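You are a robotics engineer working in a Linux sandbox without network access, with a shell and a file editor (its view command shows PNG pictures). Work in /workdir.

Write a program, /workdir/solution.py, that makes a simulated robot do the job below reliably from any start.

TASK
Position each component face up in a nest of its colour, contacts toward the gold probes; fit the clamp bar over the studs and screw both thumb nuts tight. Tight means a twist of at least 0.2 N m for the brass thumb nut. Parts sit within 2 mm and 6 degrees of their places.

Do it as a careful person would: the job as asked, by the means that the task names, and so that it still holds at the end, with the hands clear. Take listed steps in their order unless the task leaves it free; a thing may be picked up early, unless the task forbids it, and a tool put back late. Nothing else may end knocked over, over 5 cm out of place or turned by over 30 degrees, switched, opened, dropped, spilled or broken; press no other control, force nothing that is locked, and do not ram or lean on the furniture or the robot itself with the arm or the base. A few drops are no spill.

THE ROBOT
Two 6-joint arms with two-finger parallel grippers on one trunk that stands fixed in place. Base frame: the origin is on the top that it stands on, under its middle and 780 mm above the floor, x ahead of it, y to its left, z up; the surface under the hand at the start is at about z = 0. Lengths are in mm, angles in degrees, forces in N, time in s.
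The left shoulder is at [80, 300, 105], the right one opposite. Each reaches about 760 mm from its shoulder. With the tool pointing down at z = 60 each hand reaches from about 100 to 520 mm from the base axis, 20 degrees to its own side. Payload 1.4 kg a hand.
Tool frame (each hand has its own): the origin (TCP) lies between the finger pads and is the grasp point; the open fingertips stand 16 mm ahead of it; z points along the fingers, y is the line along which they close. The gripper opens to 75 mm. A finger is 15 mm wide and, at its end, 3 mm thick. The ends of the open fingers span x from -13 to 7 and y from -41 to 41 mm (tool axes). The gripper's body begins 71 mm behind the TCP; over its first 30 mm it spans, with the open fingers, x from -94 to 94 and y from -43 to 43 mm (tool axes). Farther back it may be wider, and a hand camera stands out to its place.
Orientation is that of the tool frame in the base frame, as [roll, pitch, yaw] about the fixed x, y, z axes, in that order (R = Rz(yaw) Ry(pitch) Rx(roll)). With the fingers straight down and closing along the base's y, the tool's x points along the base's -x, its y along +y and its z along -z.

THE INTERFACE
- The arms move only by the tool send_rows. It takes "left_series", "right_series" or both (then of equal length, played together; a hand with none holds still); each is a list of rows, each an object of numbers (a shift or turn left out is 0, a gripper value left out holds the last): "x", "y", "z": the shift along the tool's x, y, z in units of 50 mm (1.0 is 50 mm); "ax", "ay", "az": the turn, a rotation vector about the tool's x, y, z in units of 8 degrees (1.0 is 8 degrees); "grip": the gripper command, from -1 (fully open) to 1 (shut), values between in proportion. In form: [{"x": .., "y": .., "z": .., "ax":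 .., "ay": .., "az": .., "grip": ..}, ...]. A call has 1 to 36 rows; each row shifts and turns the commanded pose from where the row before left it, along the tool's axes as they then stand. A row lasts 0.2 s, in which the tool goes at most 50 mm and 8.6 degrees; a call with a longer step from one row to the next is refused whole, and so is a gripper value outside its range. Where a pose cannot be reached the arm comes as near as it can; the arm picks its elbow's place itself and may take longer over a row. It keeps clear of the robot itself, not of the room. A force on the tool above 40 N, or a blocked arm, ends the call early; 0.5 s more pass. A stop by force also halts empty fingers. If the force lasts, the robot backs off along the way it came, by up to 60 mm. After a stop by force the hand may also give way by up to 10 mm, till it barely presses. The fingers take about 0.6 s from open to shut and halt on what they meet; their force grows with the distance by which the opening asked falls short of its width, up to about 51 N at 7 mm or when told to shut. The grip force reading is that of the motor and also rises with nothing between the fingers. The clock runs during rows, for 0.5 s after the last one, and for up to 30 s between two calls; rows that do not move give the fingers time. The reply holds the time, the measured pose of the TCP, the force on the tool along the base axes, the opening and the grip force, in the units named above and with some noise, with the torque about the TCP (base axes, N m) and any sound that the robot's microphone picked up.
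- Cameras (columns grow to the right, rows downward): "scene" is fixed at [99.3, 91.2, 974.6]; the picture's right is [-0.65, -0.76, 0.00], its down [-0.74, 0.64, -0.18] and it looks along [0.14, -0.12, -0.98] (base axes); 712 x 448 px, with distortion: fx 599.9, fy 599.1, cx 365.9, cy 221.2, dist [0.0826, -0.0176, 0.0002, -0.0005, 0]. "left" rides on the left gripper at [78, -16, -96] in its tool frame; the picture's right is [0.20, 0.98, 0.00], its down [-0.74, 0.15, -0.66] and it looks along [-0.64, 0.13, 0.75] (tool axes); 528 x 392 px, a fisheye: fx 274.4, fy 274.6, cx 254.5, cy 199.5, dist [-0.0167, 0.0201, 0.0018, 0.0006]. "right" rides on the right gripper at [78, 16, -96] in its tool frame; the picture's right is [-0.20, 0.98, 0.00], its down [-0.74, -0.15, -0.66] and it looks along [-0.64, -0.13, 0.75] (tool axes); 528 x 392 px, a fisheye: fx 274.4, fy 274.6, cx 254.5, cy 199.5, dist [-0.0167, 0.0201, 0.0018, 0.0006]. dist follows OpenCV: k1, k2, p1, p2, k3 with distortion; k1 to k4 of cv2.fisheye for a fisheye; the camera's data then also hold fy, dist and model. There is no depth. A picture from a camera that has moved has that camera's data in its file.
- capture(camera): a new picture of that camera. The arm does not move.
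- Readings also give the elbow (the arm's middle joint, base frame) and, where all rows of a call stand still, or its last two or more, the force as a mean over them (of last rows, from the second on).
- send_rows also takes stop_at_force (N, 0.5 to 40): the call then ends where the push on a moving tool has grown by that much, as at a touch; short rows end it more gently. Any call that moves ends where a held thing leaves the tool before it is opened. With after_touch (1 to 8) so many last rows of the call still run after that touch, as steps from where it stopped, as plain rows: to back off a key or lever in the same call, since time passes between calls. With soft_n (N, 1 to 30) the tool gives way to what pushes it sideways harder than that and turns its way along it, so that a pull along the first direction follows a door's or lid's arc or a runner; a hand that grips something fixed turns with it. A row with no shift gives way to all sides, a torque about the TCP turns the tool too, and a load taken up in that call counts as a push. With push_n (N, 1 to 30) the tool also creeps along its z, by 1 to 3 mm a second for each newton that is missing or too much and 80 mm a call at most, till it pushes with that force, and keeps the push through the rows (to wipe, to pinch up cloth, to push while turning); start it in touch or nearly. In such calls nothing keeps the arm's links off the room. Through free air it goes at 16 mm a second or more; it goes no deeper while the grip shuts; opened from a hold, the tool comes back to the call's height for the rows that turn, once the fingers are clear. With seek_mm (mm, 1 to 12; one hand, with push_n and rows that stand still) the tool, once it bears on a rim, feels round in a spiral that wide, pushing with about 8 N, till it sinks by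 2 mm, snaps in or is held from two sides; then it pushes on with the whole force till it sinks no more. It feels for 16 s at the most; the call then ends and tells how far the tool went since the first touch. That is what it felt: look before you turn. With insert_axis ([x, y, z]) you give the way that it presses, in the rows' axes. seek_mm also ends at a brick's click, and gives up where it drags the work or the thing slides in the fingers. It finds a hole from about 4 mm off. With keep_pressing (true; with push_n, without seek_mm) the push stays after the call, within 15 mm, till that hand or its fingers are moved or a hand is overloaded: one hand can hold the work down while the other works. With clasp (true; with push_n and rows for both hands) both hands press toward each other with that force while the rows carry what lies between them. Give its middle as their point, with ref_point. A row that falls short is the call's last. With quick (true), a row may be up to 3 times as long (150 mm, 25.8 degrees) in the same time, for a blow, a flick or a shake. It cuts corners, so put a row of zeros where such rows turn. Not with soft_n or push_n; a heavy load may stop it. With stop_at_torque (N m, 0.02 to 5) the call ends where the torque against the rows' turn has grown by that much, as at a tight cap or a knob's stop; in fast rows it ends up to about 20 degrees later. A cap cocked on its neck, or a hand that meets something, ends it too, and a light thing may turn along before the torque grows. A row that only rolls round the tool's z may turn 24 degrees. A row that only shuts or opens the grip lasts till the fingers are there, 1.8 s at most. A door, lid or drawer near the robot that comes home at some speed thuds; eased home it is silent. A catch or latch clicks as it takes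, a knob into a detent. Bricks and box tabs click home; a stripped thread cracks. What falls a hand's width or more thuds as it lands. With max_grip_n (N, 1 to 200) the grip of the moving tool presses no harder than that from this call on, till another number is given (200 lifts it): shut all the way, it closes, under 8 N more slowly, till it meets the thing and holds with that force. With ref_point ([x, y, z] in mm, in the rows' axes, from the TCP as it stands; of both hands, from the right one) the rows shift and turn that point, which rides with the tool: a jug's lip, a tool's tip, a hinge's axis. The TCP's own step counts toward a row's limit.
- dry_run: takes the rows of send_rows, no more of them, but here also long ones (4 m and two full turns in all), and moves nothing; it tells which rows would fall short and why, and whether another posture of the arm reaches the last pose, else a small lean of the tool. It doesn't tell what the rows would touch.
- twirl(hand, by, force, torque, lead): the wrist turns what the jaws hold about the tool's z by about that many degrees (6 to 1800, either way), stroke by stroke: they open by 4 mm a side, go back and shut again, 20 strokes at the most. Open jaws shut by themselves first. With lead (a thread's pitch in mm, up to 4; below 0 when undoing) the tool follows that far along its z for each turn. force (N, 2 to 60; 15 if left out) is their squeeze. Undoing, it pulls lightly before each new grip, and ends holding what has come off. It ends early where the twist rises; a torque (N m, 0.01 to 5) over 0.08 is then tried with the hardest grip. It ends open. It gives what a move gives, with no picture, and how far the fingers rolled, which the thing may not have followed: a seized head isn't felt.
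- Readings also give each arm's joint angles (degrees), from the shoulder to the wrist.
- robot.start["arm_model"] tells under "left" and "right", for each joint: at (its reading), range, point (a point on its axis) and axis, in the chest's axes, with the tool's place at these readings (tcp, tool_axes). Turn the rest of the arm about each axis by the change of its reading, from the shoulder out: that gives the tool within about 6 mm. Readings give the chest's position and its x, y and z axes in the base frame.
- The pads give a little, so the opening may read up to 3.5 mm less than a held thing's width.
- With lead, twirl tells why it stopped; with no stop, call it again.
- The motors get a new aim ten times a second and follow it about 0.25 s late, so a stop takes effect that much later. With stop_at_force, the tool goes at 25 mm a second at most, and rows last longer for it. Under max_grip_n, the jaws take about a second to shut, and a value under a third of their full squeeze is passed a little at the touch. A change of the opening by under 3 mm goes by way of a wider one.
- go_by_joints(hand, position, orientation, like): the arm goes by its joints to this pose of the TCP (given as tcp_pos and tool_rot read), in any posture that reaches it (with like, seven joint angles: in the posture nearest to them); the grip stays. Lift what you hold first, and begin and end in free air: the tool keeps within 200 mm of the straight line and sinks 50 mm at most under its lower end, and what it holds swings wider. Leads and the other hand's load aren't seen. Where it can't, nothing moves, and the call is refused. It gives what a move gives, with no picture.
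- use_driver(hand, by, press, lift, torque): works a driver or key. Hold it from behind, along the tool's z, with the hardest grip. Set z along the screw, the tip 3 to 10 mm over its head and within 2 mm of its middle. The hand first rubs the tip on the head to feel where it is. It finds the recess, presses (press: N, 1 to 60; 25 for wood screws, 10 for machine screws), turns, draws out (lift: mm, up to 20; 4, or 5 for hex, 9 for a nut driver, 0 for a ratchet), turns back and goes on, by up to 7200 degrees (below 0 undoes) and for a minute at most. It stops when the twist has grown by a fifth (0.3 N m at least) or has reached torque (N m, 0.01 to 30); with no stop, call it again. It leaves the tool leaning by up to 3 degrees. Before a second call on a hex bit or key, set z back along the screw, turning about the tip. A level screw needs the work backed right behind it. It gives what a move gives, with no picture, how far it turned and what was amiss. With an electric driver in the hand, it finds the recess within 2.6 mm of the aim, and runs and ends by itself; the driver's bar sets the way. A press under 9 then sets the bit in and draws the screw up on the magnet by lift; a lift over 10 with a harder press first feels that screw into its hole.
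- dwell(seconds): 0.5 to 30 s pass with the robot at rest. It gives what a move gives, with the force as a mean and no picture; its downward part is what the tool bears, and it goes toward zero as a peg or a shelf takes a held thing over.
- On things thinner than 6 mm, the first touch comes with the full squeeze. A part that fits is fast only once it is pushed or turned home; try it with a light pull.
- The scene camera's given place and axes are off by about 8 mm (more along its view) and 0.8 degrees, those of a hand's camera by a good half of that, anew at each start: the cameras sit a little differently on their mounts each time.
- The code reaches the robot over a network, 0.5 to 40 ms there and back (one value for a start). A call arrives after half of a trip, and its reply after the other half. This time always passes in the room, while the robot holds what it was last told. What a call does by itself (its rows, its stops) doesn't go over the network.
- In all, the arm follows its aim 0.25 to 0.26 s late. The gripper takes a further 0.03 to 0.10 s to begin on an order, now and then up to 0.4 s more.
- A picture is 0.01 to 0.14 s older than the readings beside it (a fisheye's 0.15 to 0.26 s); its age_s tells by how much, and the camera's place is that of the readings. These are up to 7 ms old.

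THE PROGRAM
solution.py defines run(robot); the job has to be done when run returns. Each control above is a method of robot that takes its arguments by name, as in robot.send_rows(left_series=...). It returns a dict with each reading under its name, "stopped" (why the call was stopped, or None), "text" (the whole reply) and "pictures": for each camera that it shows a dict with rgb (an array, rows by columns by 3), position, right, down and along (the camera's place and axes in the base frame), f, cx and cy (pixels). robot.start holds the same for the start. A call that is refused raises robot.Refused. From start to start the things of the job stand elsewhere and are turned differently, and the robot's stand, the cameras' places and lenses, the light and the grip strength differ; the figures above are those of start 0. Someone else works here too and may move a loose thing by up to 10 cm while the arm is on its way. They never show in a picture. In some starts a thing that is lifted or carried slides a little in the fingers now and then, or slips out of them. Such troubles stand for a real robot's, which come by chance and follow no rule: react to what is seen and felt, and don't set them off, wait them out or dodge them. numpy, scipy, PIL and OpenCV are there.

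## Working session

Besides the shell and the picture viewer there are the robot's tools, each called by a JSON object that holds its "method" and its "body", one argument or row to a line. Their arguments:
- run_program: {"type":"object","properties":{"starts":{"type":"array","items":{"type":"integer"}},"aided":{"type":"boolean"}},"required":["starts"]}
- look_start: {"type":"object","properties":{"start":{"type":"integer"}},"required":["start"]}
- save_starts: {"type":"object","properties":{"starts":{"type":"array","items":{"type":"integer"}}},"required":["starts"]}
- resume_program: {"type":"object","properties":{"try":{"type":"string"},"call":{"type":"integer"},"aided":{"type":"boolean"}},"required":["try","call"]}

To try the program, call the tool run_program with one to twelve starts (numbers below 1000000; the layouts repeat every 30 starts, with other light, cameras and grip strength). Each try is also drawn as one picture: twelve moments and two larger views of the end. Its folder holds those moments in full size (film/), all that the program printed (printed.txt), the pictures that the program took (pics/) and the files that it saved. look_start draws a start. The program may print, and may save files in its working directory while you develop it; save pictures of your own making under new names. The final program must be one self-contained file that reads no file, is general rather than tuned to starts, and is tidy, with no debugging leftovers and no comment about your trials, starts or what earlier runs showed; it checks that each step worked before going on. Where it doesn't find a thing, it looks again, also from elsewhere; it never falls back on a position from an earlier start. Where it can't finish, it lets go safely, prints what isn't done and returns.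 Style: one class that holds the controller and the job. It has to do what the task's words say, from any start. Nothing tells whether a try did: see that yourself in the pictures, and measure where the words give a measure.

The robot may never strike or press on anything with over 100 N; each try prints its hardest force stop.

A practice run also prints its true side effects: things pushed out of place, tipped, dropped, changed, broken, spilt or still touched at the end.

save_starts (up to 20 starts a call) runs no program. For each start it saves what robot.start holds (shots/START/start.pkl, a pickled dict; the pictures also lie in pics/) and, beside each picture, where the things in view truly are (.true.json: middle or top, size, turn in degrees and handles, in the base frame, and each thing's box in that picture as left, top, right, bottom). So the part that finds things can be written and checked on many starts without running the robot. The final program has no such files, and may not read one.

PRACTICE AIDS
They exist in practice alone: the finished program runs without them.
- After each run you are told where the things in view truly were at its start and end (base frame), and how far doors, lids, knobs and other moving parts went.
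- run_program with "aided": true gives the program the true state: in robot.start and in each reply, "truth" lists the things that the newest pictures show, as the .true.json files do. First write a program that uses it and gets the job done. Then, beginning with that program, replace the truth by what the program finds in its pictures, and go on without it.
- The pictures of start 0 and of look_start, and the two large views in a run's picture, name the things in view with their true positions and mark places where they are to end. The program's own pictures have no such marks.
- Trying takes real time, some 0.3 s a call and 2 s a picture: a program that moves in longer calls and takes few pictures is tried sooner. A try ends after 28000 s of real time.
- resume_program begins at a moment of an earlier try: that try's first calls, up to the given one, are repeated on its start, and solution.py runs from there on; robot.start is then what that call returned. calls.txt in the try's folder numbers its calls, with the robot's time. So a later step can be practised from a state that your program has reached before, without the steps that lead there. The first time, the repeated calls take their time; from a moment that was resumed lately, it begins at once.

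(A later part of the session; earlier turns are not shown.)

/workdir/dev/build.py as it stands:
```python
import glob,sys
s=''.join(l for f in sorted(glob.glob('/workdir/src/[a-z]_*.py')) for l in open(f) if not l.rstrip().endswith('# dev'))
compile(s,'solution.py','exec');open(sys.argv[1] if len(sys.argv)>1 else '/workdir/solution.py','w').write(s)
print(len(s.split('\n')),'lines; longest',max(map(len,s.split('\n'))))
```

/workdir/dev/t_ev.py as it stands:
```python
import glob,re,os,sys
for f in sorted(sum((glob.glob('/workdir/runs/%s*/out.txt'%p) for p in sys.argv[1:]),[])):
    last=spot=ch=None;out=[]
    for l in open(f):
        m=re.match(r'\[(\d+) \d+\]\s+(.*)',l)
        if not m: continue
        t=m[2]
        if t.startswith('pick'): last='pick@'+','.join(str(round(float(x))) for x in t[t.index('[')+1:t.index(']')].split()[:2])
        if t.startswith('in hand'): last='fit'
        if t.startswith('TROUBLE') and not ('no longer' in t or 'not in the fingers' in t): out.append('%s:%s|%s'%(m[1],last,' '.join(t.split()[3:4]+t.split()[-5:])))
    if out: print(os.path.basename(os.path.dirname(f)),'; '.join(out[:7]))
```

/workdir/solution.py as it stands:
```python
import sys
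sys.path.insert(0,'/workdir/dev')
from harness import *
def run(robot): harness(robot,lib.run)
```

{"method": "run_program", "body": {
  "starts": [93,90,92,99,100,101,102,103,104,105,106,113],
  "aided": true
}}

```text
start 93: the program ran to its end; ended at 1098 s after 861 calls; force stops 0; side effects: none; picture: runs/054_start93/film.png
truly, at the start (base frame, mm): test fixture middle [220.0, 100.0, 28.0], turned 0.0 degrees; red component middle [162.0, 288.0, 7.0], turned -66.0 degrees; blue component middle [197.0, 468.0, 3.0], turned -108.0 degrees; yellow component middle [200.0, 359.0, 7.0], turned -122.0 degrees; blue component middle [240.0, 273.0, 7.0], turned 49.0 degrees; yellow component middle [288.0, 263.0, 7.0], turned 106.0 degrees; red component middle [245.0, 316.0, 7.0], turned -84.0 degrees; clamp bar middle [340.0, 348.0, 9.0], turned -90.0 degrees; brass thumb nut middle [216.0, 189.0, 9.0], turned -174.0 degrees; brass thumb nut middle [348.0, 209.0, 9.0], turned -35.0 degrees; air hose middle [389.0, -333.0, 82.0]; finished component middle [394.0, -306.0, 27.0], turned -91.0 degrees; finished component middle [351.0, -307.0, 27.0], turned -90.0 degrees; finished component middle [351.0, -274.0, 27.0], turned -91.0 degrees; finished component middle [394.0, -240.0, 27.0], turned -88.0 degrees; raw component middle [418.0, 237.0, 7.0], turned -83.0 degrees
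truly, at the end (base frame, mm): test fixture middle [220.0, 100.0, 28.0], turned 0.0 degrees; red component middle [178.0, 78.0, 29.0], turned -179.0 degrees; blue component middle [179.0, 123.0, 29.0], turned 0.0 degrees; yellow component middle [262.0, 78.0, 29.0], turned -180.0 degrees; blue component middle [220.0, 77.0, 29.0], turned -180.0 degrees; yellow component middle [220.0, 123.0, 29.0], turned 0.0 degrees; red component middle [262.0, 123.0, 29.0], turned 0.0 degrees; clamp bar middle [220.0, 100.0, 38.0], turned -180.0 degrees; brass thumb nut middle [144.0, 100.0, 51.0], turned -91.0 degrees; brass thumb nut middle [296.0, 100.0, 51.0], turned 87.0 degrees; hex key middle [175.0, -440.0, 3.0], turned -75.0 degrees; pliers middle [167.0, -631.0, 8.0], turned -86.0 degrees; good bin middle [310.0, 510.0, 30.0], turned -88.0 degrees; parts mat middle [250.0, 348.0, 2.0], turned -90.0 degrees; pressure knob middle [300.0, -630.0, 112.0], turned to 200.0 degrees (shut 0.0, open 280.0); reject bin middle [310.0, 640.0, 30.0], turned -90.0 degrees
truly, parts that move: first near bristle tuft turns from 0 (shut) to 50 (open) degrees: 0 at the start, 0 to 0 on the way, 0 at the end; first near bristle tips slides from 0 (shut) to 28 (open) mm: -0 at the start, -0 to -0 on the way, -0 at the end; first left bristle tuft turns from 0 (shut) to 50 (open) degrees: 0 at the start, 0 to 0 on the way, 0 at the end; pressure knob turns from 0 (shut) to 280 (open) degrees: 200 at the start, 200 to 200 on the way, 200 at the end; second near bristle tuft turns from 0 (shut) to 50 (open) degrees: -0 at the start, -0 to -0 on the way, -0 at the end; second near bristle tips slides from 0 (shut) to 28 (open) mm: -0 at the start, -0 to -0 on the way, -0 at the end; parts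 scale tare button slides from 0 (shut) to 2 (open) mm: -0 at the start, -0 to -0 on the way, -0 at the end; first left bristle tips slides from 0 (shut) to 28 (open) mm: -0 at the start, -0 to -0 on the way, -0 at the end
Done.

start 90: the program ran to its end; ended at 1203 s after 1074 calls; force stops 0; side effects: none; picture: runs/054_start90/film.png
truly, at the start (base frame, mm): test fixture middle [195.0, -64.0, 28.0], turned -155.0 degrees; red component middle [162.0, 88.0, 7.0], turned -66.0 degrees; blue component middle [266.0, 123.0, 7.0], turned 92.0 degrees; yellow component middle [419.0, 104.0, 3.0], turned -121.0 degrees; blue component middle [282.0, 189.0, 7.0], turned 135.0 degrees; yellow component middle [335.0, -41.0, 3.0], turned 7.0 degrees; red component middle [343.0, 32.0, 3.0], turned 76.0 degrees; clamp bar middle [340.0, 148.0, 9.0], turned -90.0 degrees; brass thumb nut middle [209.0, 194.0, 13.0], turned 56.0 degrees; brass thumb nut middle [163.0, 253.0, 9.0], turned 4.0 degrees; second near bristle tuft middle [414.0, -238.0, 115.0], turned to -0.0 degrees (shut 0.0, open 50.0); finished component middle [308.0, -375.0, 27.0], turned -89.0 degrees; second near bristle tips middle [414.0, -238.0, 147.0], slid to -0.0 (shut 0.0, open 28.0); finished component middle [351.0, -375.0, 27.0], turned -90.0 degrees; parts scale tare button middle [464.0, 345.0, 19.0], slid to -0.0 (shut 0.0, open 2.0); good bin middle [310.0, 310.0, 30.0], turned -88.0 degrees
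truly, at the end (base frame, mm): test fixture middle [195.0, -64.0, 28.0], turned -155.0 degrees; red component middle [167.0, -102.0, 29.0], turned -155.0 degrees; blue component middle [186.0, -44.0, 29.0], turned 25.0 degrees; yellow component middle [205.0, -85.0, 29.0], turned -155.0 degrees; blue component middle [243.0, -67.0, 29.0], turned -155.0 degrees; yellow component middle [148.0, -62.0, 29.0], turned 25.0 degrees; red component middle [223.0, -26.0, 29.0], turned 25.0 degrees; clamp bar middle [195.0, -65.0, 38.0], turned -155.0 degrees; brass thumb nut middle [264.0, -32.0, 51.0], turned -3.0 degrees; brass thumb nut middle [126.0, -96.0, 51.0], turned -4.0 degrees; finished component middle [265.0, -441.0, 10.0], turned -89.0 degrees; upper front blister tray middle [287.0, -441.0, 26.0], turned -90.0 degrees; hex key middle [175.0, -640.0, 3.0], turned -75.0 degrees; blister tray middle [287.0, -441.0, 9.0], turned -90.0 degrees; finished component middle [308.0, -441.0, 27.0], turned -88.0 degrees; reject bin middle [310.0, 440.0, 30.0], turned -90.0 degrees
truly, parts that move: second near bristle tuft turns from 0 (shut) to 50 (open) degrees: -0 at the start, -0 to -0 on the way, -0 at the end; second near bristle tips slides from 0 (shut) to 28 (open) mm: -0 at the start, -0 to -0 on the way, -0 at the end; parts scale tare button slides from 0 (shut) to 2 (open) mm: -0 at the start, -0 to -0 on the way, -0 at the end; first near bristle tuft turns from 0 (shut) to 50 (open) degrees: 0 at the start, 0 to 0 on the way, 0 at the end; first near bristle tips slides from 0 (shut) to 28 (open) mm: -0 at the start, -0 to -0 on the way, -0 at the end; first left bristle tuft turns from 0 (shut) to 50 (open) degrees: 0 at the start, 0 to 0 on the way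, 0 at the end; first left bristle tips slides from 0 (shut) to 28 (open) mm: -0 at the start, -0 to -0 on the way, -0 at the end; gauge button slides from 0 (shut) to 4 (open) mm: -0 at the start, -0 to -0 on the way, -0 at the end
tightening a thumb nut: something is in the way of the hand
Done.

start 92: the program ran to its end; ended at 1071 s after 881 calls; force stops 0; side effects: none; picture: runs/054_start92/film.png
truly, at the start (base frame, mm): test fixture middle [235.0, 120.0, 28.0], turned -27.0 degrees; red component middle [211.0, 270.0, 7.0], turned 137.0 degrees; blue component middle [250.0, 414.0, 7.0], turned -125.0 degrees; yellow component middle [329.0, 255.0, 7.0], turned 97.0 degrees; blue component middle [331.0, 400.0, 7.0], turned -73.0 degrees; yellow component middle [398.0, 214.0, 3.0], turned -139.0 degrees; red component middle [270.0, 348.0, 7.0], turned 122.0 degrees; clamp bar middle [390.0, 348.0, 9.0], turned -90.0 degrees; brass thumb nut middle [227.0, 490.0, 9.0], turned 154.0 degrees; brass thumb nut middle [270.0, 240.0, 11.0], turned 179.0 degrees; air hose middle [439.0, -333.0, 82.0]; finished component middle [401.0, -307.0, 27.0], turned -90.0 degrees; finished component middle [401.0, -274.0, 27.0], turned -91.0 degrees; finished component middle [444.0, -306.0, 27.0], turned -91.0 degrees; finished component middle [358.0, -241.0, 27.0], turned -88.0 degrees; finished component middle [444.0, -240.0, 27.0], turned -88.0 degrees
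truly, at the end (base frame, mm): test fixture middle [235.0, 120.0, 28.0], turned -27.0 degrees; red component middle [282.0, 121.0, 29.0], turned -27.0 degrees; blue component middle [207.0, 159.0, 29.0], turned -27.0 degrees; yellow component middle [245.0, 140.0, 29.0], turned -27.0 degrees; blue component middle [225.0, 99.0, 29.0], turned 153.0 degrees; yellow component middle [262.0, 80.0, 29.0], turned 153.0 degrees; red component middle [188.0, 118.0, 29.0], turned 153.0 degrees; clamp bar middle [234.0, 119.0, 38.0], turned 153.0 degrees; brass thumb nut middle [303.0, 85.0, 51.0], turned 53.0 degrees; brass thumb nut middle [167.0, 154.0, 51.0], turned 64.0 degrees; hex key middle [225.0, -440.0, 3.0], turned -75.0 degrees; pliers middle [217.0, -631.0, 8.0], turned -86.0 degrees; parts mat middle [300.0, 348.0, 2.0], turned -90.0 degrees; good bin middle [360.0, 510.0, 30.0], turned -88.0 degrees; pressure knob middle [350.0, -630.0, 112.0], turned to 200.0 degrees (shut 0.0, open 280.0); reject bin middle [360.0, 640.0, 30.0], turned -90.0 degrees
truly, parts that move: pressure knob turns from 0 (shut) to 280 (open) degrees: 200 at the start, 200 to 200 on the way, 200 at the end; first near bristle tuft turns from 0 (shut) to 50 (open) degrees: 0 at the start, 0 to 0 on the way, 0 at the end; first near bristle tips slides from 0 (shut) to 28 (open) mm: -0 at the start, -0 to -0 on the way, -0 at the end; first left bristle tuft turns from 0 (shut) to 50 (open) degrees: 0 at the start, 0 to 0 on the way, 0 at the end; pressure needle turns from 0 (shut) to 270 (open) degrees: 135 at the start, 135 to 135 on the way, 135 at the end; parts scale tare button slides from 0 (shut) to 2 (open) mm: -0 at the start, -0 to -0 on the way, -0 at the end
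tightening a thumb nut: it is not in the fingers
Done.

start 99: the program ran to its end; ended at 1188 s after 929 calls; force stops 0; side effects: none; picture: runs/054_start99/film.png
truly, at the start (base frame, mm): test fixture middle [228.0, -68.0, 28.0], turned -91.0 degrees; red component middle [185.0, 253.0, 6.0], turned -80.0 degrees; blue component middle [256.0, 211.0, 7.0], turned -14.0 degrees; yellow component middle [160.0, 146.0, 7.0], turned 73.0 degrees; blue component middle [162.0, 65.0, 7.0], turned 101.0 degrees; yellow component middle [265.0, 75.0, 7.0], turned 83.0 degrees; red component middle [220.0, 148.0, 7.0], turned 122.0 degrees; clamp bar middle [340.0, 148.0, 9.0], turned -90.0 degrees; brass thumb nut middle [358.0, -17.0, 9.0], turned 7.0 degrees; brass thumb nut middle [276.0, 165.0, 13.0], turned 13.0 degrees; parts scale tare button middle [464.0, 345.0, 19.0], slid to -0.0 (shut 0.0, open 2.0); good bin middle [310.0, 310.0, 30.0], turned -88.0 degrees; second near bristle tuft middle [414.0, -238.0, 115.0], turned to -0.0 degrees (shut 0.0, open 50.0); finished component middle [308.0, -375.0, 27.0], turned -89.0 degrees; second near bristle tips middle [414.0, -238.0, 147.0], slid to -0.0 (shut 0.0, open 28.0); finished component middle [351.0, -375.0, 27.0], turned -90.0 degrees
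truly, at the end (base frame, mm): test fixture middle [228.0, -68.0, 28.0], turned -91.0 degrees; red component middle [249.0, -111.0, 29.0], turned -91.0 degrees; blue component middle [206.0, -67.0, 29.0], turned 89.0 degrees; yellow component middle [205.0, -109.0, 29.0], turned 89.0 degrees; blue component middle [251.0, -27.0, 29.0], turned -90.0 degrees; yellow component middle [250.0, -68.0, 29.0], turned -91.0 degrees; red component middle [206.0, -26.0, 29.0], turned 89.0 degrees; clamp bar middle [227.0, -68.0, 38.0], turned -91.0 degrees; brass thumb nut middle [226.0, -144.0, 51.0], turned -55.0 degrees; brass thumb nut middle [229.0, 8.0, 51.0], turned -113.0 degrees; finished component middle [265.0, -441.0, 10.0], turned -89.0 degrees; upper front blister tray middle [287.0, -441.0, 26.0], turned -90.0 degrees; hex key middle [175.0, -640.0, 3.0], turned -75.0 degrees; blister tray middle [287.0, -441.0, 9.0], turned -90.0 degrees; finished component middle [308.0, -441.0, 27.0], turned -88.0 degrees; reject bin middle [310.0, 440.0, 30.0], turned -90.0 degrees
truly, parts that move: parts scale tare button slides from 0 (shut) to 2 (open) mm: -0 at the start, -0 to -0 on the way, -0 at the end; second near bristle tuft turns from 0 (shut) to 50 (open) degrees: -0 at the start, -0 to -0 on the way, -0 at the end; second near bristle tips slides from 0 (shut) to 28 (open) mm: -0 at the start, -0 to -0 on the way, -0 at the end; first near bristle tuft turns from 0 (shut) to 50 (open) degrees: 0 at the start, 0 to 0 on the way, 0 at the end; first near bristle tips slides from 0 (shut) to 28 (open) mm: -0 at the start, -0 to -0 on the way, -0 at the end; first left bristle tuft turns from 0 (shut) to 50 (open) degrees: 0 at the start, 0 to 0 on the way, 0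 at the end; first left bristle tips slides from 0 (shut) to 28 (open) mm: -0 at the start, -0 to -0 on the way, -0 at the end
tightening a thumb nut: the fixture is not where it was
Done.

start 100: the program ran to its end; ended at 1305 s after 1301 calls; force stops 0; side effects: none; picture: runs/054_start100/film.png
truly, at the start (base frame, mm): test fixture middle [171.0, 144.0, 29.0], turned -82.0 degrees; red component middle [162.0, 338.0, 7.0], turned -66.0 degrees; blue component middle [273.0, 481.0, 7.0], turned -8.0 degrees; yellow component middle [188.0, 407.0, 7.0], turned 46.0 degrees; blue component middle [222.0, 340.0, 7.0], turned -102.0 degrees; yellow component middle [176.0, 530.0, 3.0], turned 137.0 degrees; red component middle [323.0, 262.0, 3.0], turned -170.0 degrees; clamp bar middle [340.0, 398.0, 9.0], turned -90.0 degrees; brass thumb nut middle [238.0, 383.0, 13.0], turned -86.0 degrees; brass thumb nut middle [215.0, 472.0, 13.0], turned 0.0 degrees; air hose middle [389.0, -283.0, 82.0]; finished component middle [394.0, -256.0, 27.0], turned -91.0 degrees; finished component middle [351.0, -257.0, 27.0], turned -90.0 degrees; terminal block middle [406.0, -343.0, 7.0], turned -82.0 degrees; finished component middle [351.0, -224.0, 27.0], turned -91.0 degrees; air hose middle [487.0, -312.0, 34.0]
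truly, at the end (base frame, mm): test fixture middle [171.0, 144.0, 29.0], turned -82.0 degrees; red component middle [199.0, 105.0, 30.0], turned -82.0 degrees; blue component middle [188.0, 188.0, 29.0], turned -82.0 degrees; yellow component middle [193.0, 147.0, 29.0], turned -82.0 degrees; blue component middle [148.0, 141.0, 29.0], turned 98.0 degrees; yellow component middle [154.0, 99.0, 30.0], turned 98.0 degrees; red component middle [143.0, 183.0, 29.0], turned 98.0 degrees; clamp bar middle [171.0, 143.0, 38.0], turned 98.0 degrees; brass thumb nut middle [181.0, 68.0, 52.0], turned 121.0 degrees; brass thumb nut middle [160.0, 219.0, 51.0], turned 152.0 degrees; pliers middle [167.0, -581.0, 8.0], turned -86.0 degrees; hex key middle [175.0, -390.0, 3.0], turned -75.0 degrees; parts mat middle [250.0, 398.0, 2.0], turned -90.0 degrees; pressure knob middle [300.0, -580.0, 112.0], turned to 200.0 degrees (shut 0.0, open 280.0); good bin middle [318.0, 563.0, 30.0], turned -87.0 degrees; air valve middle [300.0, -702.0, 100.0], turned to 90.0 degrees (shut 0.0, open 90.0)
truly, parts that move: pressure knob turns from 0 (shut) to 280 (open) degrees: 200 at the start, 200 to 200 on the way, 200 at the end; air valve turns from 0 (shut) to 90 (open) degrees: 90 at the start, 90 to 90 on the way, 90 at the end; first near bristle tips slides from 0 (shut) to 28 (open) mm: -0 at the start, -0 to -0 on the way, -0 at the end; first near bristle tuft turns from 0 (shut) to 50 (open) degrees: 0 at the start, 0 to 0 on the way, 0 at the end; first left bristle tuft turns from 0 (shut) to 50 (open) degrees: 0 at the start, 0 to 0 on the way, 0 at the end
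seating a yellow component: the hand did not get to it
seating a blue component: the hand did not get to it
Done.

start 101: the program ran to its end; ended at 1032 s after 800 calls; force stops 0; side effects: none; picture: runs/054_start101/film.png
truly, at the start (base frame, mm): test fixture middle [245.0, -26.0, 28.0], turned -76.0 degrees; red component middle [231.0, 339.0, 3.0], turned -63.0 degrees; blue component middle [228.0, 238.0, 7.0], turned 174.0 degrees; yellow component middle [234.0, 192.0, 7.0], turned -14.0 degrees; blue component middle [366.0, 0.0, 3.0], turned -114.0 degrees; yellow component middle [295.0, 119.0, 7.0], turned -96.0 degrees; red component middle [363.0, 68.0, 3.0], turned -179.0 degrees; clamp bar middle [390.0, 198.0, 9.0], turned -90.0 degrees; brass thumb nut middle [453.0, 158.0, 9.0], turned 61.0 degrees; brass thumb nut middle [326.0, 207.0, 13.0], turned 119.0 degrees; finished component middle [401.0, -325.0, 27.0], turned -90.0 degrees; finished component middle [358.0, -325.0, 27.0], turned -89.0 degrees; finished component middle [444.0, -324.0, 27.0], turned -90.0 degrees; finished component middle [401.0, -358.0, 27.0], turned -89.0 degrees; good bin middle [360.0, 360.0, 30.0], turned -88.0 degrees; finished component middle [444.0, -357.0, 27.0], turned -89.0 degrees
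truly, at the end (base frame, mm): test fixture middle [245.0, -26.0, 28.0], turned -76.0 degrees; red component middle [277.0, -62.0, 29.0], turned -76.0 degrees; blue component middle [223.0, -31.0, 29.0], turned 104.0 degrees; yellow component middle [233.0, -71.0, 29.0], turned 104.0 degrees; blue component middle [257.0, 20.0, 29.0], turned -76.0 degrees; yellow component middle [267.0, -21.0, 29.0], turned -76.0 degrees; red component middle [214.0, 10.0, 29.0], turned 104.0 degrees; clamp bar middle [245.0, -26.0, 38.0], turned 104.0 degrees; brass thumb nut middle [227.0, 48.0, 51.0], turned 57.0 degrees; brass thumb nut middle [263.0, -100.0, 51.0], turned 42.0 degrees; hex key middle [225.0, -590.0, 3.0], turned -75.0 degrees; finished component middle [315.0, -391.0, 10.0], turned -89.0 degrees; upper front blister tray middle [337.0, -391.0, 26.0], turned -90.0 degrees; reject bin middle [360.0, 490.0, 30.0], turned -90.0 degrees; blister tray middle [337.0, -391.0, 9.0], turned -90.0 degrees; finished component middle [358.0, -391.0, 27.0], turned -88.0 degrees
truly, parts that move: second near bristle tuft turns from 0 (shut) to 50 (open) degrees: -0 at the start, -0 to -0 on the way, -0 at the end; first left bristle tuft turns from 0 (shut) to 50 (open) degrees: 0 at the start, 0 to 0 on the way, 0 at the end; first left bristle tips slides from 0 (shut) to 28 (open) mm: -0 at the start, -0 to -0 on the way, -0 at the end; first near bristle tuft turns from 0 (shut) to 50 (open) degrees: 0 at the start, 0 to 0 on the way, 0 at the end; first near bristle tips slides from 0 (shut) to 28 (open) mm: -0 at the start, -0 to -0 on the way, -0 at the end; second near bristle tips slides from 0 (shut) to 28 (open) mm: -0 at the start, -0 to -0 on the way, -0 at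 the end
Done.

start 102: the program ran to its end; ended at 1018 s after 811 calls; force stops 0; side effects: none; picture: runs/054_start102/film.png
truly, at the start (base frame, mm): test fixture middle [291.0, 98.0, 28.0], turned 156.0 degrees; red component middle [218.0, 403.0, 6.0], turned 176.0 degrees; blue component middle [270.0, 356.0, 7.0], turned -161.0 degrees; yellow component middle [246.0, 247.0, 7.0], turned -57.0 degrees; blue component middle [339.0, 368.0, 7.0], turned 52.0 degrees; yellow component middle [254.0, 447.0, 3.0], turned 91.0 degrees; red component middle [270.0, 298.0, 7.0], turned 122.0 degrees; clamp bar middle [390.0, 298.0, 9.0], turned -90.0 degrees; brass thumb nut middle [474.0, 260.0, 9.0], turned 75.0 degrees; brass thumb nut middle [327.0, 264.0, 13.0], turned -90.0 degrees; finished component middle [401.0, -324.0, 27.0], turned -91.0 degrees; finished component middle [401.0, -258.0, 27.0], turned -89.0 degrees; air hose middle [439.0, -383.0, 82.0]; finished component middle [358.0, -291.0, 27.0], turned -88.0 degrees; finished component middle [444.0, -290.0, 27.0], turned -88.0 degrees; finished component middle [401.0, -357.0, 27.0], turned -90.0 degrees
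truly, at the end (base frame, mm): test fixture middle [291.0, 98.0, 28.0], turned 156.0 degrees; red component middle [338.0, 101.0, 29.0], turned -24.0 degrees; blue component middle [300.0, 119.0, 29.0], turned -24.0 degrees; yellow component middle [262.0, 135.0, 29.0], turned -24.0 degrees; blue component middle [320.0, 60.0, 29.0], turned 156.0 degrees; yellow component middle [282.0, 77.0, 29.0], turned 156.0 degrees; red component middle [244.0, 94.0, 29.0], turned 156.0 degrees; clamp bar middle [291.0, 97.0, 38.0], turned 156.0 degrees; brass thumb nut middle [360.0, 67.0, 51.0], turned -160.0 degrees; brass thumb nut middle [221.0, 128.0, 51.0], turned 153.0 degrees; hex key middle [225.0, -490.0, 3.0], turned -75.0 degrees; pliers middle [217.0, -681.0, 8.0], turned -86.0 degrees; good bin middle [360.0, 460.0, 30.0], turned -88.0 degrees; parts mat middle [300.0, 298.0, 2.0], turned -90.0 degrees; reject bin middle [360.0, 590.0, 30.0], turned -90.0 degrees; finished component middle [315.0, -291.0, 10.0], turned -89.0 degrees
truly, parts that move: first near bristle tuft turns from 0 (shut) to 50 (open) degrees: 0 at the start, 0 to 0 on the way, 0 at the end; first left bristle tuft turns from 0 (shut) to 50 (open) degrees: 0 at the start, 0 to 0 on the way, 0 at the end; parts scale tare button slides from 0 (shut) to 2 (open) mm: -0 at the start, -0 to -0 on the way, -0 at the end; gauge button slides from 0 (shut) to 4 (open) mm: -0 at the start, -0 to -0 on the way, -0 at the end; first left bristle tips slides from 0 (shut) to 28 (open) mm: -0 at the start, -0 to -0 on the way, -0 at the end
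Done.

start 103: the program ran to its end; ended at 1060 s after 843 calls; force stops 0; side effects: none; picture: runs/054_start103/film.png
truly, at the start (base frame, mm): test fixture middle [224.0, 159.0, 28.0], turned 21.0 degrees; red component middle [212.0, 338.0, 7.0], turned -66.0 degrees; blue component middle [243.0, 291.0, 6.0], turned 159.0 degrees; yellow component middle [268.0, 344.0, 7.0], turned 94.0 degrees; blue component middle [231.0, 547.0, 3.0], turned -44.0 degrees; yellow component middle [259.0, 411.0, 7.0], turned -172.0 degrees; red component middle [399.0, 239.0, 3.0], turned 27.0 degrees; clamp bar middle [390.0, 398.0, 9.0], turned -90.0 degrees; brass thumb nut middle [319.0, 282.0, 9.0], turned 136.0 degrees; brass thumb nut middle [234.0, 479.0, 13.0], turned 45.0 degrees; air hose middle [439.0, -283.0, 82.0]; finished component middle [401.0, -257.0, 27.0], turned -90.0 degrees; finished component middle [444.0, -256.0, 27.0], turned -91.0 degrees; finished component middle [401.0, -224.0, 27.0], turned -91.0 degrees; raw component middle [468.0, 287.0, 7.0], turned -83.0 degrees; terminal block middle [456.0, -343.0, 7.0], turned -82.0 degrees
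truly, at the end (base frame, mm): test fixture middle [224.0, 159.0, 28.0], turned 21.0 degrees; red component middle [193.0, 123.0, 29.0], turned -158.0 degrees; blue component middle [232.0, 138.0, 29.0], turned -159.0 degrees; yellow component middle [216.0, 180.0, 29.0], turned 21.0 degrees; blue component middle [177.0, 165.0, 29.0], turned 21.0 degrees; yellow component middle [271.0, 153.0, 29.0], turned -159.0 degrees; red component middle [255.0, 195.0, 29.0], turned 21.0 degrees; clamp bar middle [224.0, 159.0, 38.0], turned -159.0 degrees; brass thumb nut middle [295.0, 186.0, 51.0], turned -26.0 degrees; brass thumb nut middle [153.0, 132.0, 51.0], turned 165.0 degrees; pliers middle [217.0, -581.0, 8.0], turned -86.0 degrees; hex key middle [225.0, -390.0, 3.0], turned -75.0 degrees; pressure needle middle [308.0, -580.0, 84.0], turned to 135.0 degrees (shut 0.0, open 270.0); parts mat middle [300.0, 398.0, 2.0], turned -90.0 degrees; pressure knob middle [350.0, -580.0, 112.0], turned to 200.0 degrees (shut 0.0, open 280.0); good bin middle [360.0, 560.0, 30.0], turned -88.0 degrees
truly, parts that move: pressure needle turns from 0 (shut) to 270 (open) degrees: 135 at the start, 135 to 135 on the way, 135 at the end; pressure knob turns from 0 (shut) to 280 (open) degrees: 200 at the start, 200 to 200 on the way, 200 at the end; first near bristle tuft turns from 0 (shut) to 50 (open) degrees: 0 at the start, 0 to 0 on the way, 0 at the end; first near bristle tips slides from 0 (shut) to 28 (open) mm: -0 at the start, -0 to -0 on the way, -0 at the end; second near bristle tips slides from 0 (shut) to 28 (open) mm: -0 at the start, -0 to -0 on the way, -0 at the end; first left bristle tips slides from 0 (shut) to 28 (open) mm: -0 at the start, -0 to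 -0 on the way, -0 at the end; second near bristle tuft turns from 0 (shut) to 50 (open) degrees: -0 at the start, -0 to -0 on the way, -0 at the end; first left bristle tuft turns from 0 (shut) to 50 (open) degrees: 0 at the start, 0 to 0 on the way, 0 at the end
seating a yellow component: it is no longer where it was seen
Done.

start 104: the program ran to its end; ended at 992 s after 795 calls; force stops 0; side effects: none; picture: runs/054_start104/film.png
truly, at the start (base frame, mm): test fixture middle [284.0, 165.0, 28.0], turned -50.0 degrees; red component middle [212.0, 338.0, 7.0], turned -66.0 degrees; blue component middle [219.0, 294.0, 6.0], turned -177.0 degrees; yellow component middle [241.0, 408.0, 7.0], turned 136.0 degrees; blue component middle [286.0, 447.0, 7.0], turned 164.0 degrees; yellow component middle [241.0, 461.0, 7.0], turned 93.0 degrees; red component middle [339.0, 475.0, 7.0], turned -69.0 degrees; clamp bar middle [390.0, 398.0, 9.0], turned -90.0 degrees; brass thumb nut middle [230.0, 527.0, 9.0], turned 67.0 degrees; brass thumb nut middle [281.0, 336.0, 13.0], turned 115.0 degrees; air hose middle [439.0, -283.0, 82.0]; finished component middle [401.0, -257.0, 27.0], turned -90.0 degrees; finished component middle [444.0, -256.0, 27.0], turned -91.0 degrees; finished component middle [401.0, -224.0, 27.0], turned -91.0 degrees; terminal block middle [456.0, -343.0, 7.0], turned -82.0 degrees; finished component middle [358.0, -191.0, 27.0], turned -88.0 degrees
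truly, at the end (base frame, mm): test fixture middle [284.0, 165.0, 28.0], turned -50.0 degrees; red component middle [240.0, 183.0, 29.0], turned 131.0 degrees; blue component middle [274.0, 212.0, 29.0], turned -50.0 degrees; yellow component middle [294.0, 119.0, 29.0], turned 130.0 degrees; blue component middle [267.0, 150.0, 29.0], turned 131.0 degrees; yellow component middle [301.0, 179.0, 29.0], turned -50.0 degrees; red component middle [329.0, 147.0, 29.0], turned -50.0 degrees; clamp bar middle [284.0, 165.0, 38.0], turned 130.0 degrees; brass thumb nut middle [333.0, 107.0, 51.0], turned 109.0 degrees; brass thumb nut middle [235.0, 223.0, 51.0], turned 35.0 degrees; hex key middle [225.0, -390.0, 3.0], turned -75.0 degrees; pliers middle [217.0, -581.0, 8.0], turned -86.0 degrees; parts mat middle [300.0, 398.0, 2.0], turned -90.0 degrees; pressure knob middle [350.0, -580.0, 112.0], turned to 200.0 degrees (shut 0.0, open 280.0); good bin middle [360.0, 560.0, 30.0], turned -88.0 degrees; rubber stamp middle [220.0, -765.0, 39.0], turned -90.0 degrees
truly, parts that move: pressure needle turns from 0 (shut) to 270 (open) degrees: 135 at the start, 135 to 135 on the way, 135 at the end; pressure knob turns from 0 (shut) to 280 (open) degrees: 200 at the start, 200 to 200 on the way, 200 at the end; first near bristle tuft turns from 0 (shut) to 50 (open) degrees: 0 at the start, 0 to 0 on the way, 0 at the end; first near bristle tips slides from 0 (shut) to 28 (open) mm: -0 at the start, -0 to -0 on the way, -0 at the end; first left bristle tuft turns from 0 (shut) to 50 (open) degrees: 0 at the start, 0 to 0 on the way, 0 at the end; second near bristle tuft turns from 0 (shut) to 50 (open) degrees: -0 at the start, -0 to -0 on the way, -0 at the end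; parts scale tare button slides from 0 (shut) to 2 (open) mm: -0 at the start, -0 to -0 on the way, -0 at the end; first left bristle tips slides from 0 (shut) to 28 (open) mm: -0 at the start, -0 to -0 on the way, -0 at the end
Done.

start 105: the program ran to its end; ended at 1126 s after 848 calls; force stops 0; side effects: none; picture: runs/054_start105/film.png
truly, at the start (base frame, mm): test fixture middle [285.0, -18.0, 28.0], turned -90.0 degrees; red component middle [212.0, 138.0, 7.0], turned -66.0 degrees; blue component middle [277.0, 276.0, 7.0], turned 7.0 degrees; yellow component middle [227.0, 242.0, 7.0], turned -104.0 degrees; blue component middle [392.0, 32.0, 3.0], turned 66.0 degrees; yellow component middle [334.0, 104.0, 7.0], turned 59.0 degrees; red component middle [320.0, 156.0, 7.0], turned 36.0 degrees; clamp bar middle [390.0, 198.0, 9.0], turned -90.0 degrees; brass thumb nut middle [257.0, 147.0, 13.0], turned 84.0 degrees; brass thumb nut middle [337.0, 207.0, 13.0], turned 93.0 degrees; finished component middle [401.0, -325.0, 27.0], turned -90.0 degrees; finished component middle [358.0, -325.0, 27.0], turned -89.0 degrees; finished component middle [444.0, -324.0, 27.0], turned -90.0 degrees; finished component middle [401.0, -358.0, 27.0], turned -89.0 degrees; finished component middle [444.0, -357.0, 27.0], turned -89.0 degrees; good bin middle [360.0, 360.0, 30.0], turned -88.0 degrees
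truly, at the end (base frame, mm): test fixture middle [285.0, -18.0, 28.0], turned -90.0 degrees; red component middle [262.0, 24.0, 29.0], turned 90.0 degrees; blue component middle [262.0, -18.0, 29.0], turned 90.0 degrees; yellow component middle [262.0, -60.0, 29.0], turned 90.0 degrees; blue component middle [308.0, 24.0, 29.0], turned -91.0 degrees; yellow component middle [307.0, -18.0, 29.0], turned -90.0 degrees; red component middle [308.0, -60.0, 29.0], turned -90.0 degrees; clamp bar middle [285.0, -18.0, 38.0], turned 90.0 degrees; brass thumb nut middle [285.0, -94.0, 51.0], turned -127.0 degrees; brass thumb nut middle [285.0, 58.0, 51.0], turned -2.0 degrees; hex key middle [225.0, -590.0, 3.0], turned -75.0 degrees; finished component middle [315.0, -391.0, 10.0], turned -89.0 degrees; upper front blister tray middle [337.0, -391.0, 26.0], turned -90.0 degrees; reject bin middle [360.0, 490.0, 30.0], turned -90.0 degrees; blister tray middle [337.0, -391.0, 9.0], turned -90.0 degrees; finished component middle [358.0, -391.0, 27.0], turned -88.0 degrees
truly, parts that move: first near bristle tuft turns from 0 (shut) to 50 (open) degrees: 0 at the start, 0 to 0 on the way, 0 at the end; first near bristle tips slides from 0 (shut) to 28 (open) mm: -0 at the start, -0 to -0 on the way, -0 at the end; second near bristle tuft turns from 0 (shut) to 50 (open) degrees: -0 at the start, -0 to -0 on the way, -0 at the end; second near bristle tips slides from 0 (shut) to 28 (open) mm: -0 at the start, -0 to -0 on the way, -0 at the end; first left bristle tuft turns from 0 (shut) to 50 (open) degrees: 0 at the start, 0 to 0 on the way, 0 at the end; first left bristle tips slides from 0 (shut) to 28 (open) mm: -0 at the start, -0 to -0 on the way, -0 at the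 end; parts scale tare button slides from 0 (shut) to 2 (open) mm: -0 at the start, -0 to -0 on the way, -0 at the end
Done.

start 106: the program ran to its end; ended at 1064 s after 810 calls; force stops 0; side effects: none; picture: runs/054_start106/film.png
truly, at the start (base frame, mm): test fixture middle [226.0, 46.0, 28.0], turned 158.0 degrees; red component middle [385.0, 57.0, 3.0], turned -28.0 degrees; blue component middle [462.0, 206.0, 3.0], turned -17.0 degrees; yellow component middle [332.0, 326.0, 7.0], turned 78.0 degrees; blue component middle [226.0, 205.0, 7.0], turned -49.0 degrees; yellow component middle [224.0, 331.0, 7.0], turned -164.0 degrees; red component middle [260.0, 273.0, 7.0], turned 66.0 degrees; clamp bar middle [390.0, 248.0, 9.0], turned -90.0 degrees; brass thumb nut middle [403.0, 112.0, 9.0], turned 164.0 degrees; brass thumb nut middle [327.0, 268.0, 13.0], turned -74.0 degrees; finished component middle [401.0, -308.0, 27.0], turned -89.0 degrees; finished component middle [401.0, -275.0, 27.0], turned -90.0 degrees; finished component middle [358.0, -275.0, 27.0], turned -89.0 degrees; finished component middle [444.0, -307.0, 27.0], turned -89.0 degrees; finished component middle [444.0, -274.0, 27.0], turned -90.0 degrees; finished component middle [358.0, -341.0, 27.0], turned -88.0 degrees
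truly, at the end (base frame, mm): test fixture middle [226.0, 46.0, 28.0], turned 158.0 degrees; red component middle [179.0, 41.0, 29.0], turned 158.0 degrees; blue component middle [234.0, 67.0, 29.0], turned -22.0 degrees; yellow component middle [196.0, 82.0, 29.0], turned -22.0 degrees; blue component middle [257.0, 9.0, 29.0], turned 158.0 degrees; yellow component middle [217.0, 25.0, 29.0], turned 158.0 degrees; red component middle [273.0, 51.0, 29.0], turned -22.0 degrees; clamp bar middle [226.0, 46.0, 38.0], turned -22.0 degrees; brass thumb nut middle [155.0, 74.0, 51.0], turned 80.0 degrees; brass thumb nut middle [297.0, 18.0, 51.0], turned 30.0 degrees; hex key middle [225.0, -540.0, 3.0], turned -75.0 degrees; reject bin middle [360.0, 540.0, 30.0], turned -90.0 degrees; good bin middle [360.0, 410.0, 30.0], turned -88.0 degrees; finished component middle [315.0, -341.0, 10.0], turned -89.0 degrees; upper front blister tray middle [337.0, -341.0, 26.0], turned -90.0 degrees; pliers middle [217.0, -731.0, 8.0], turned -86.0 degrees
truly, parts that move: first near bristle tuft turns from 0 (shut) to 50 (open) degrees: 0 at the start, 0 to 0 on the way, 0 at the end; first near bristle tips slides from 0 (shut) to 28 (open) mm: -0 at the start, -0 to -0 on the way, -0 at the end; first left bristle tuft turns from 0 (shut) to 50 (open) degrees: 0 at the start, 0 to 0 on the way, 0 at the end; reset button slides from 0 (shut) to 4 (open) mm: -0 at the start, -0 to -0 on the way, -0 at the end; gauge button slides from 0 (shut) to 4 (open) mm: -0 at the start, -0 to -0 on the way, -0 at the end; parts scale tare button slides from 0 (shut) to 2 (open) mm: -0 at the start, -0 to -0 on the way, -0 at the end
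seating a blue component: it is no longer where it was seen
Done.

start 113: the program ran to its end; ended at 1055 s after 805 calls; force stops 0; side effects: none; picture: runs/054_start113/film.png
truly, at the start (base frame, mm): test fixture middle [190.0, -68.0, 28.0], turned -93.0 degrees; red component middle [347.0, 19.0, 3.0], turned -34.0 degrees; blue component middle [236.0, 183.0, 7.0], turned 146.0 degrees; yellow component middle [215.0, 70.0, 7.0], turned -155.0 degrees; blue component middle [349.0, -31.0, 3.0], turned 97.0 degrees; yellow component middle [163.0, 208.0, 7.0], turned 8.0 degrees; red component middle [214.0, 135.0, 7.0], turned -55.0 degrees; clamp bar middle [340.0, 148.0, 9.0], turned -90.0 degrees; brass thumb nut middle [283.0, 86.0, 13.0], turned -169.0 degrees; brass thumb nut middle [292.0, -24.0, 9.0], turned -40.0 degrees; parts scale tare button middle [464.0, 345.0, 19.0], slid to -0.0 (shut 0.0, open 2.0); second near bristle tuft middle [414.0, -238.0, 115.0], turned to -0.0 degrees (shut 0.0, open 50.0); finished component middle [308.0, -375.0, 27.0], turned -89.0 degrees; second near bristle tips middle [414.0, -238.0, 147.0], slid to -0.0 (shut 0.0, open 28.0); good bin middle [310.0, 310.0, 30.0], turned -88.0 degrees; finished component middle [351.0, -375.0, 27.0], turned -90.0 degrees
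truly, at the end (base frame, mm): test fixture middle [190.0, -68.0, 28.0], turned -94.0 degrees; red component middle [170.0, -25.0, 29.0], turned 87.0 degrees; blue component middle [215.0, -28.0, 29.0], turned -93.0 degrees; yellow component middle [212.0, -69.0, 29.0], turned -94.0 degrees; blue component middle [167.0, -67.0, 29.0], turned 86.0 degrees; yellow component middle [165.0, -109.0, 29.0], turned 87.0 degrees; red component middle [210.0, -111.0, 29.0], turned -93.0 degrees; clamp bar middle [191.0, -69.0, 38.0], turned -93.0 degrees; brass thumb nut middle [185.0, -144.0, 51.0], turned 86.0 degrees; brass thumb nut middle [195.0, 8.0, 51.0], turned -93.0 degrees; finished component middle [265.0, -441.0, 10.0], turned -89.0 degrees; upper front blister tray middle [287.0, -441.0, 26.0], turned -90.0 degrees; hex key middle [175.0, -640.0, 3.0], turned -75.0 degrees; blister tray middle [287.0, -441.0, 9.0], turned -90.0 degrees; finished component middle [308.0, -441.0, 27.0], turned -88.0 degrees; reject bin middle [310.0, 440.0, 30.0], turned -90.0 degrees
truly, parts that move: parts scale tare button slides from 0 (shut) to 2 (open) mm: -0 at the start, -0 to -0 on the way, -0 at the end; second near bristle tuft turns from 0 (shut) to 50 (open) degrees: -0 at the start, -0 to -0 on the way, -0 at the end; second near bristle tips slides from 0 (shut) to 28 (open) mm: -0 at the start, -0 to -0 on the way, -0 at the end; first near bristle tuft turns from 0 (shut) to 50 (open) degrees: 0 at the start, 0 to 0 on the way, 0 at the end; first near bristle tips slides from 0 (shut) to 28 (open) mm: -0 at the start, -0 to -0 on the way, -0 at the end; first left bristle tuft turns from 0 (shut) to 50 (open) degrees: 0 at the start, 0 to 0 on the way, 0 at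 the end; first left bristle tips slides from 0 (shut) to 28 (open) mm: -0 at the start, -0 to -0 on the way, -0 at the end
Done.
```

```bash
cd /workdir && python3 dev/build.py && wc -l solution.py && awk '{ if (length($0) > m) m = length($0) } END { print m }' solution.py && python3 -m py_compile solution.py && grep -n -i -E "dev$|debug|truth|open\(|pickle|start [0-9]" solution.py | head; python3 dev/t_ev.py 054
```

```text
1849 lines; longest 119
1848 solution.py
119
054_start100 368:pick@164,532|yellow did not get to it; 625:pick@261,483|blue did not get to it
054_start90 734:pick@165,257|thumb the way of the hand
054_start99 557:fit|thumb is not where it was
```

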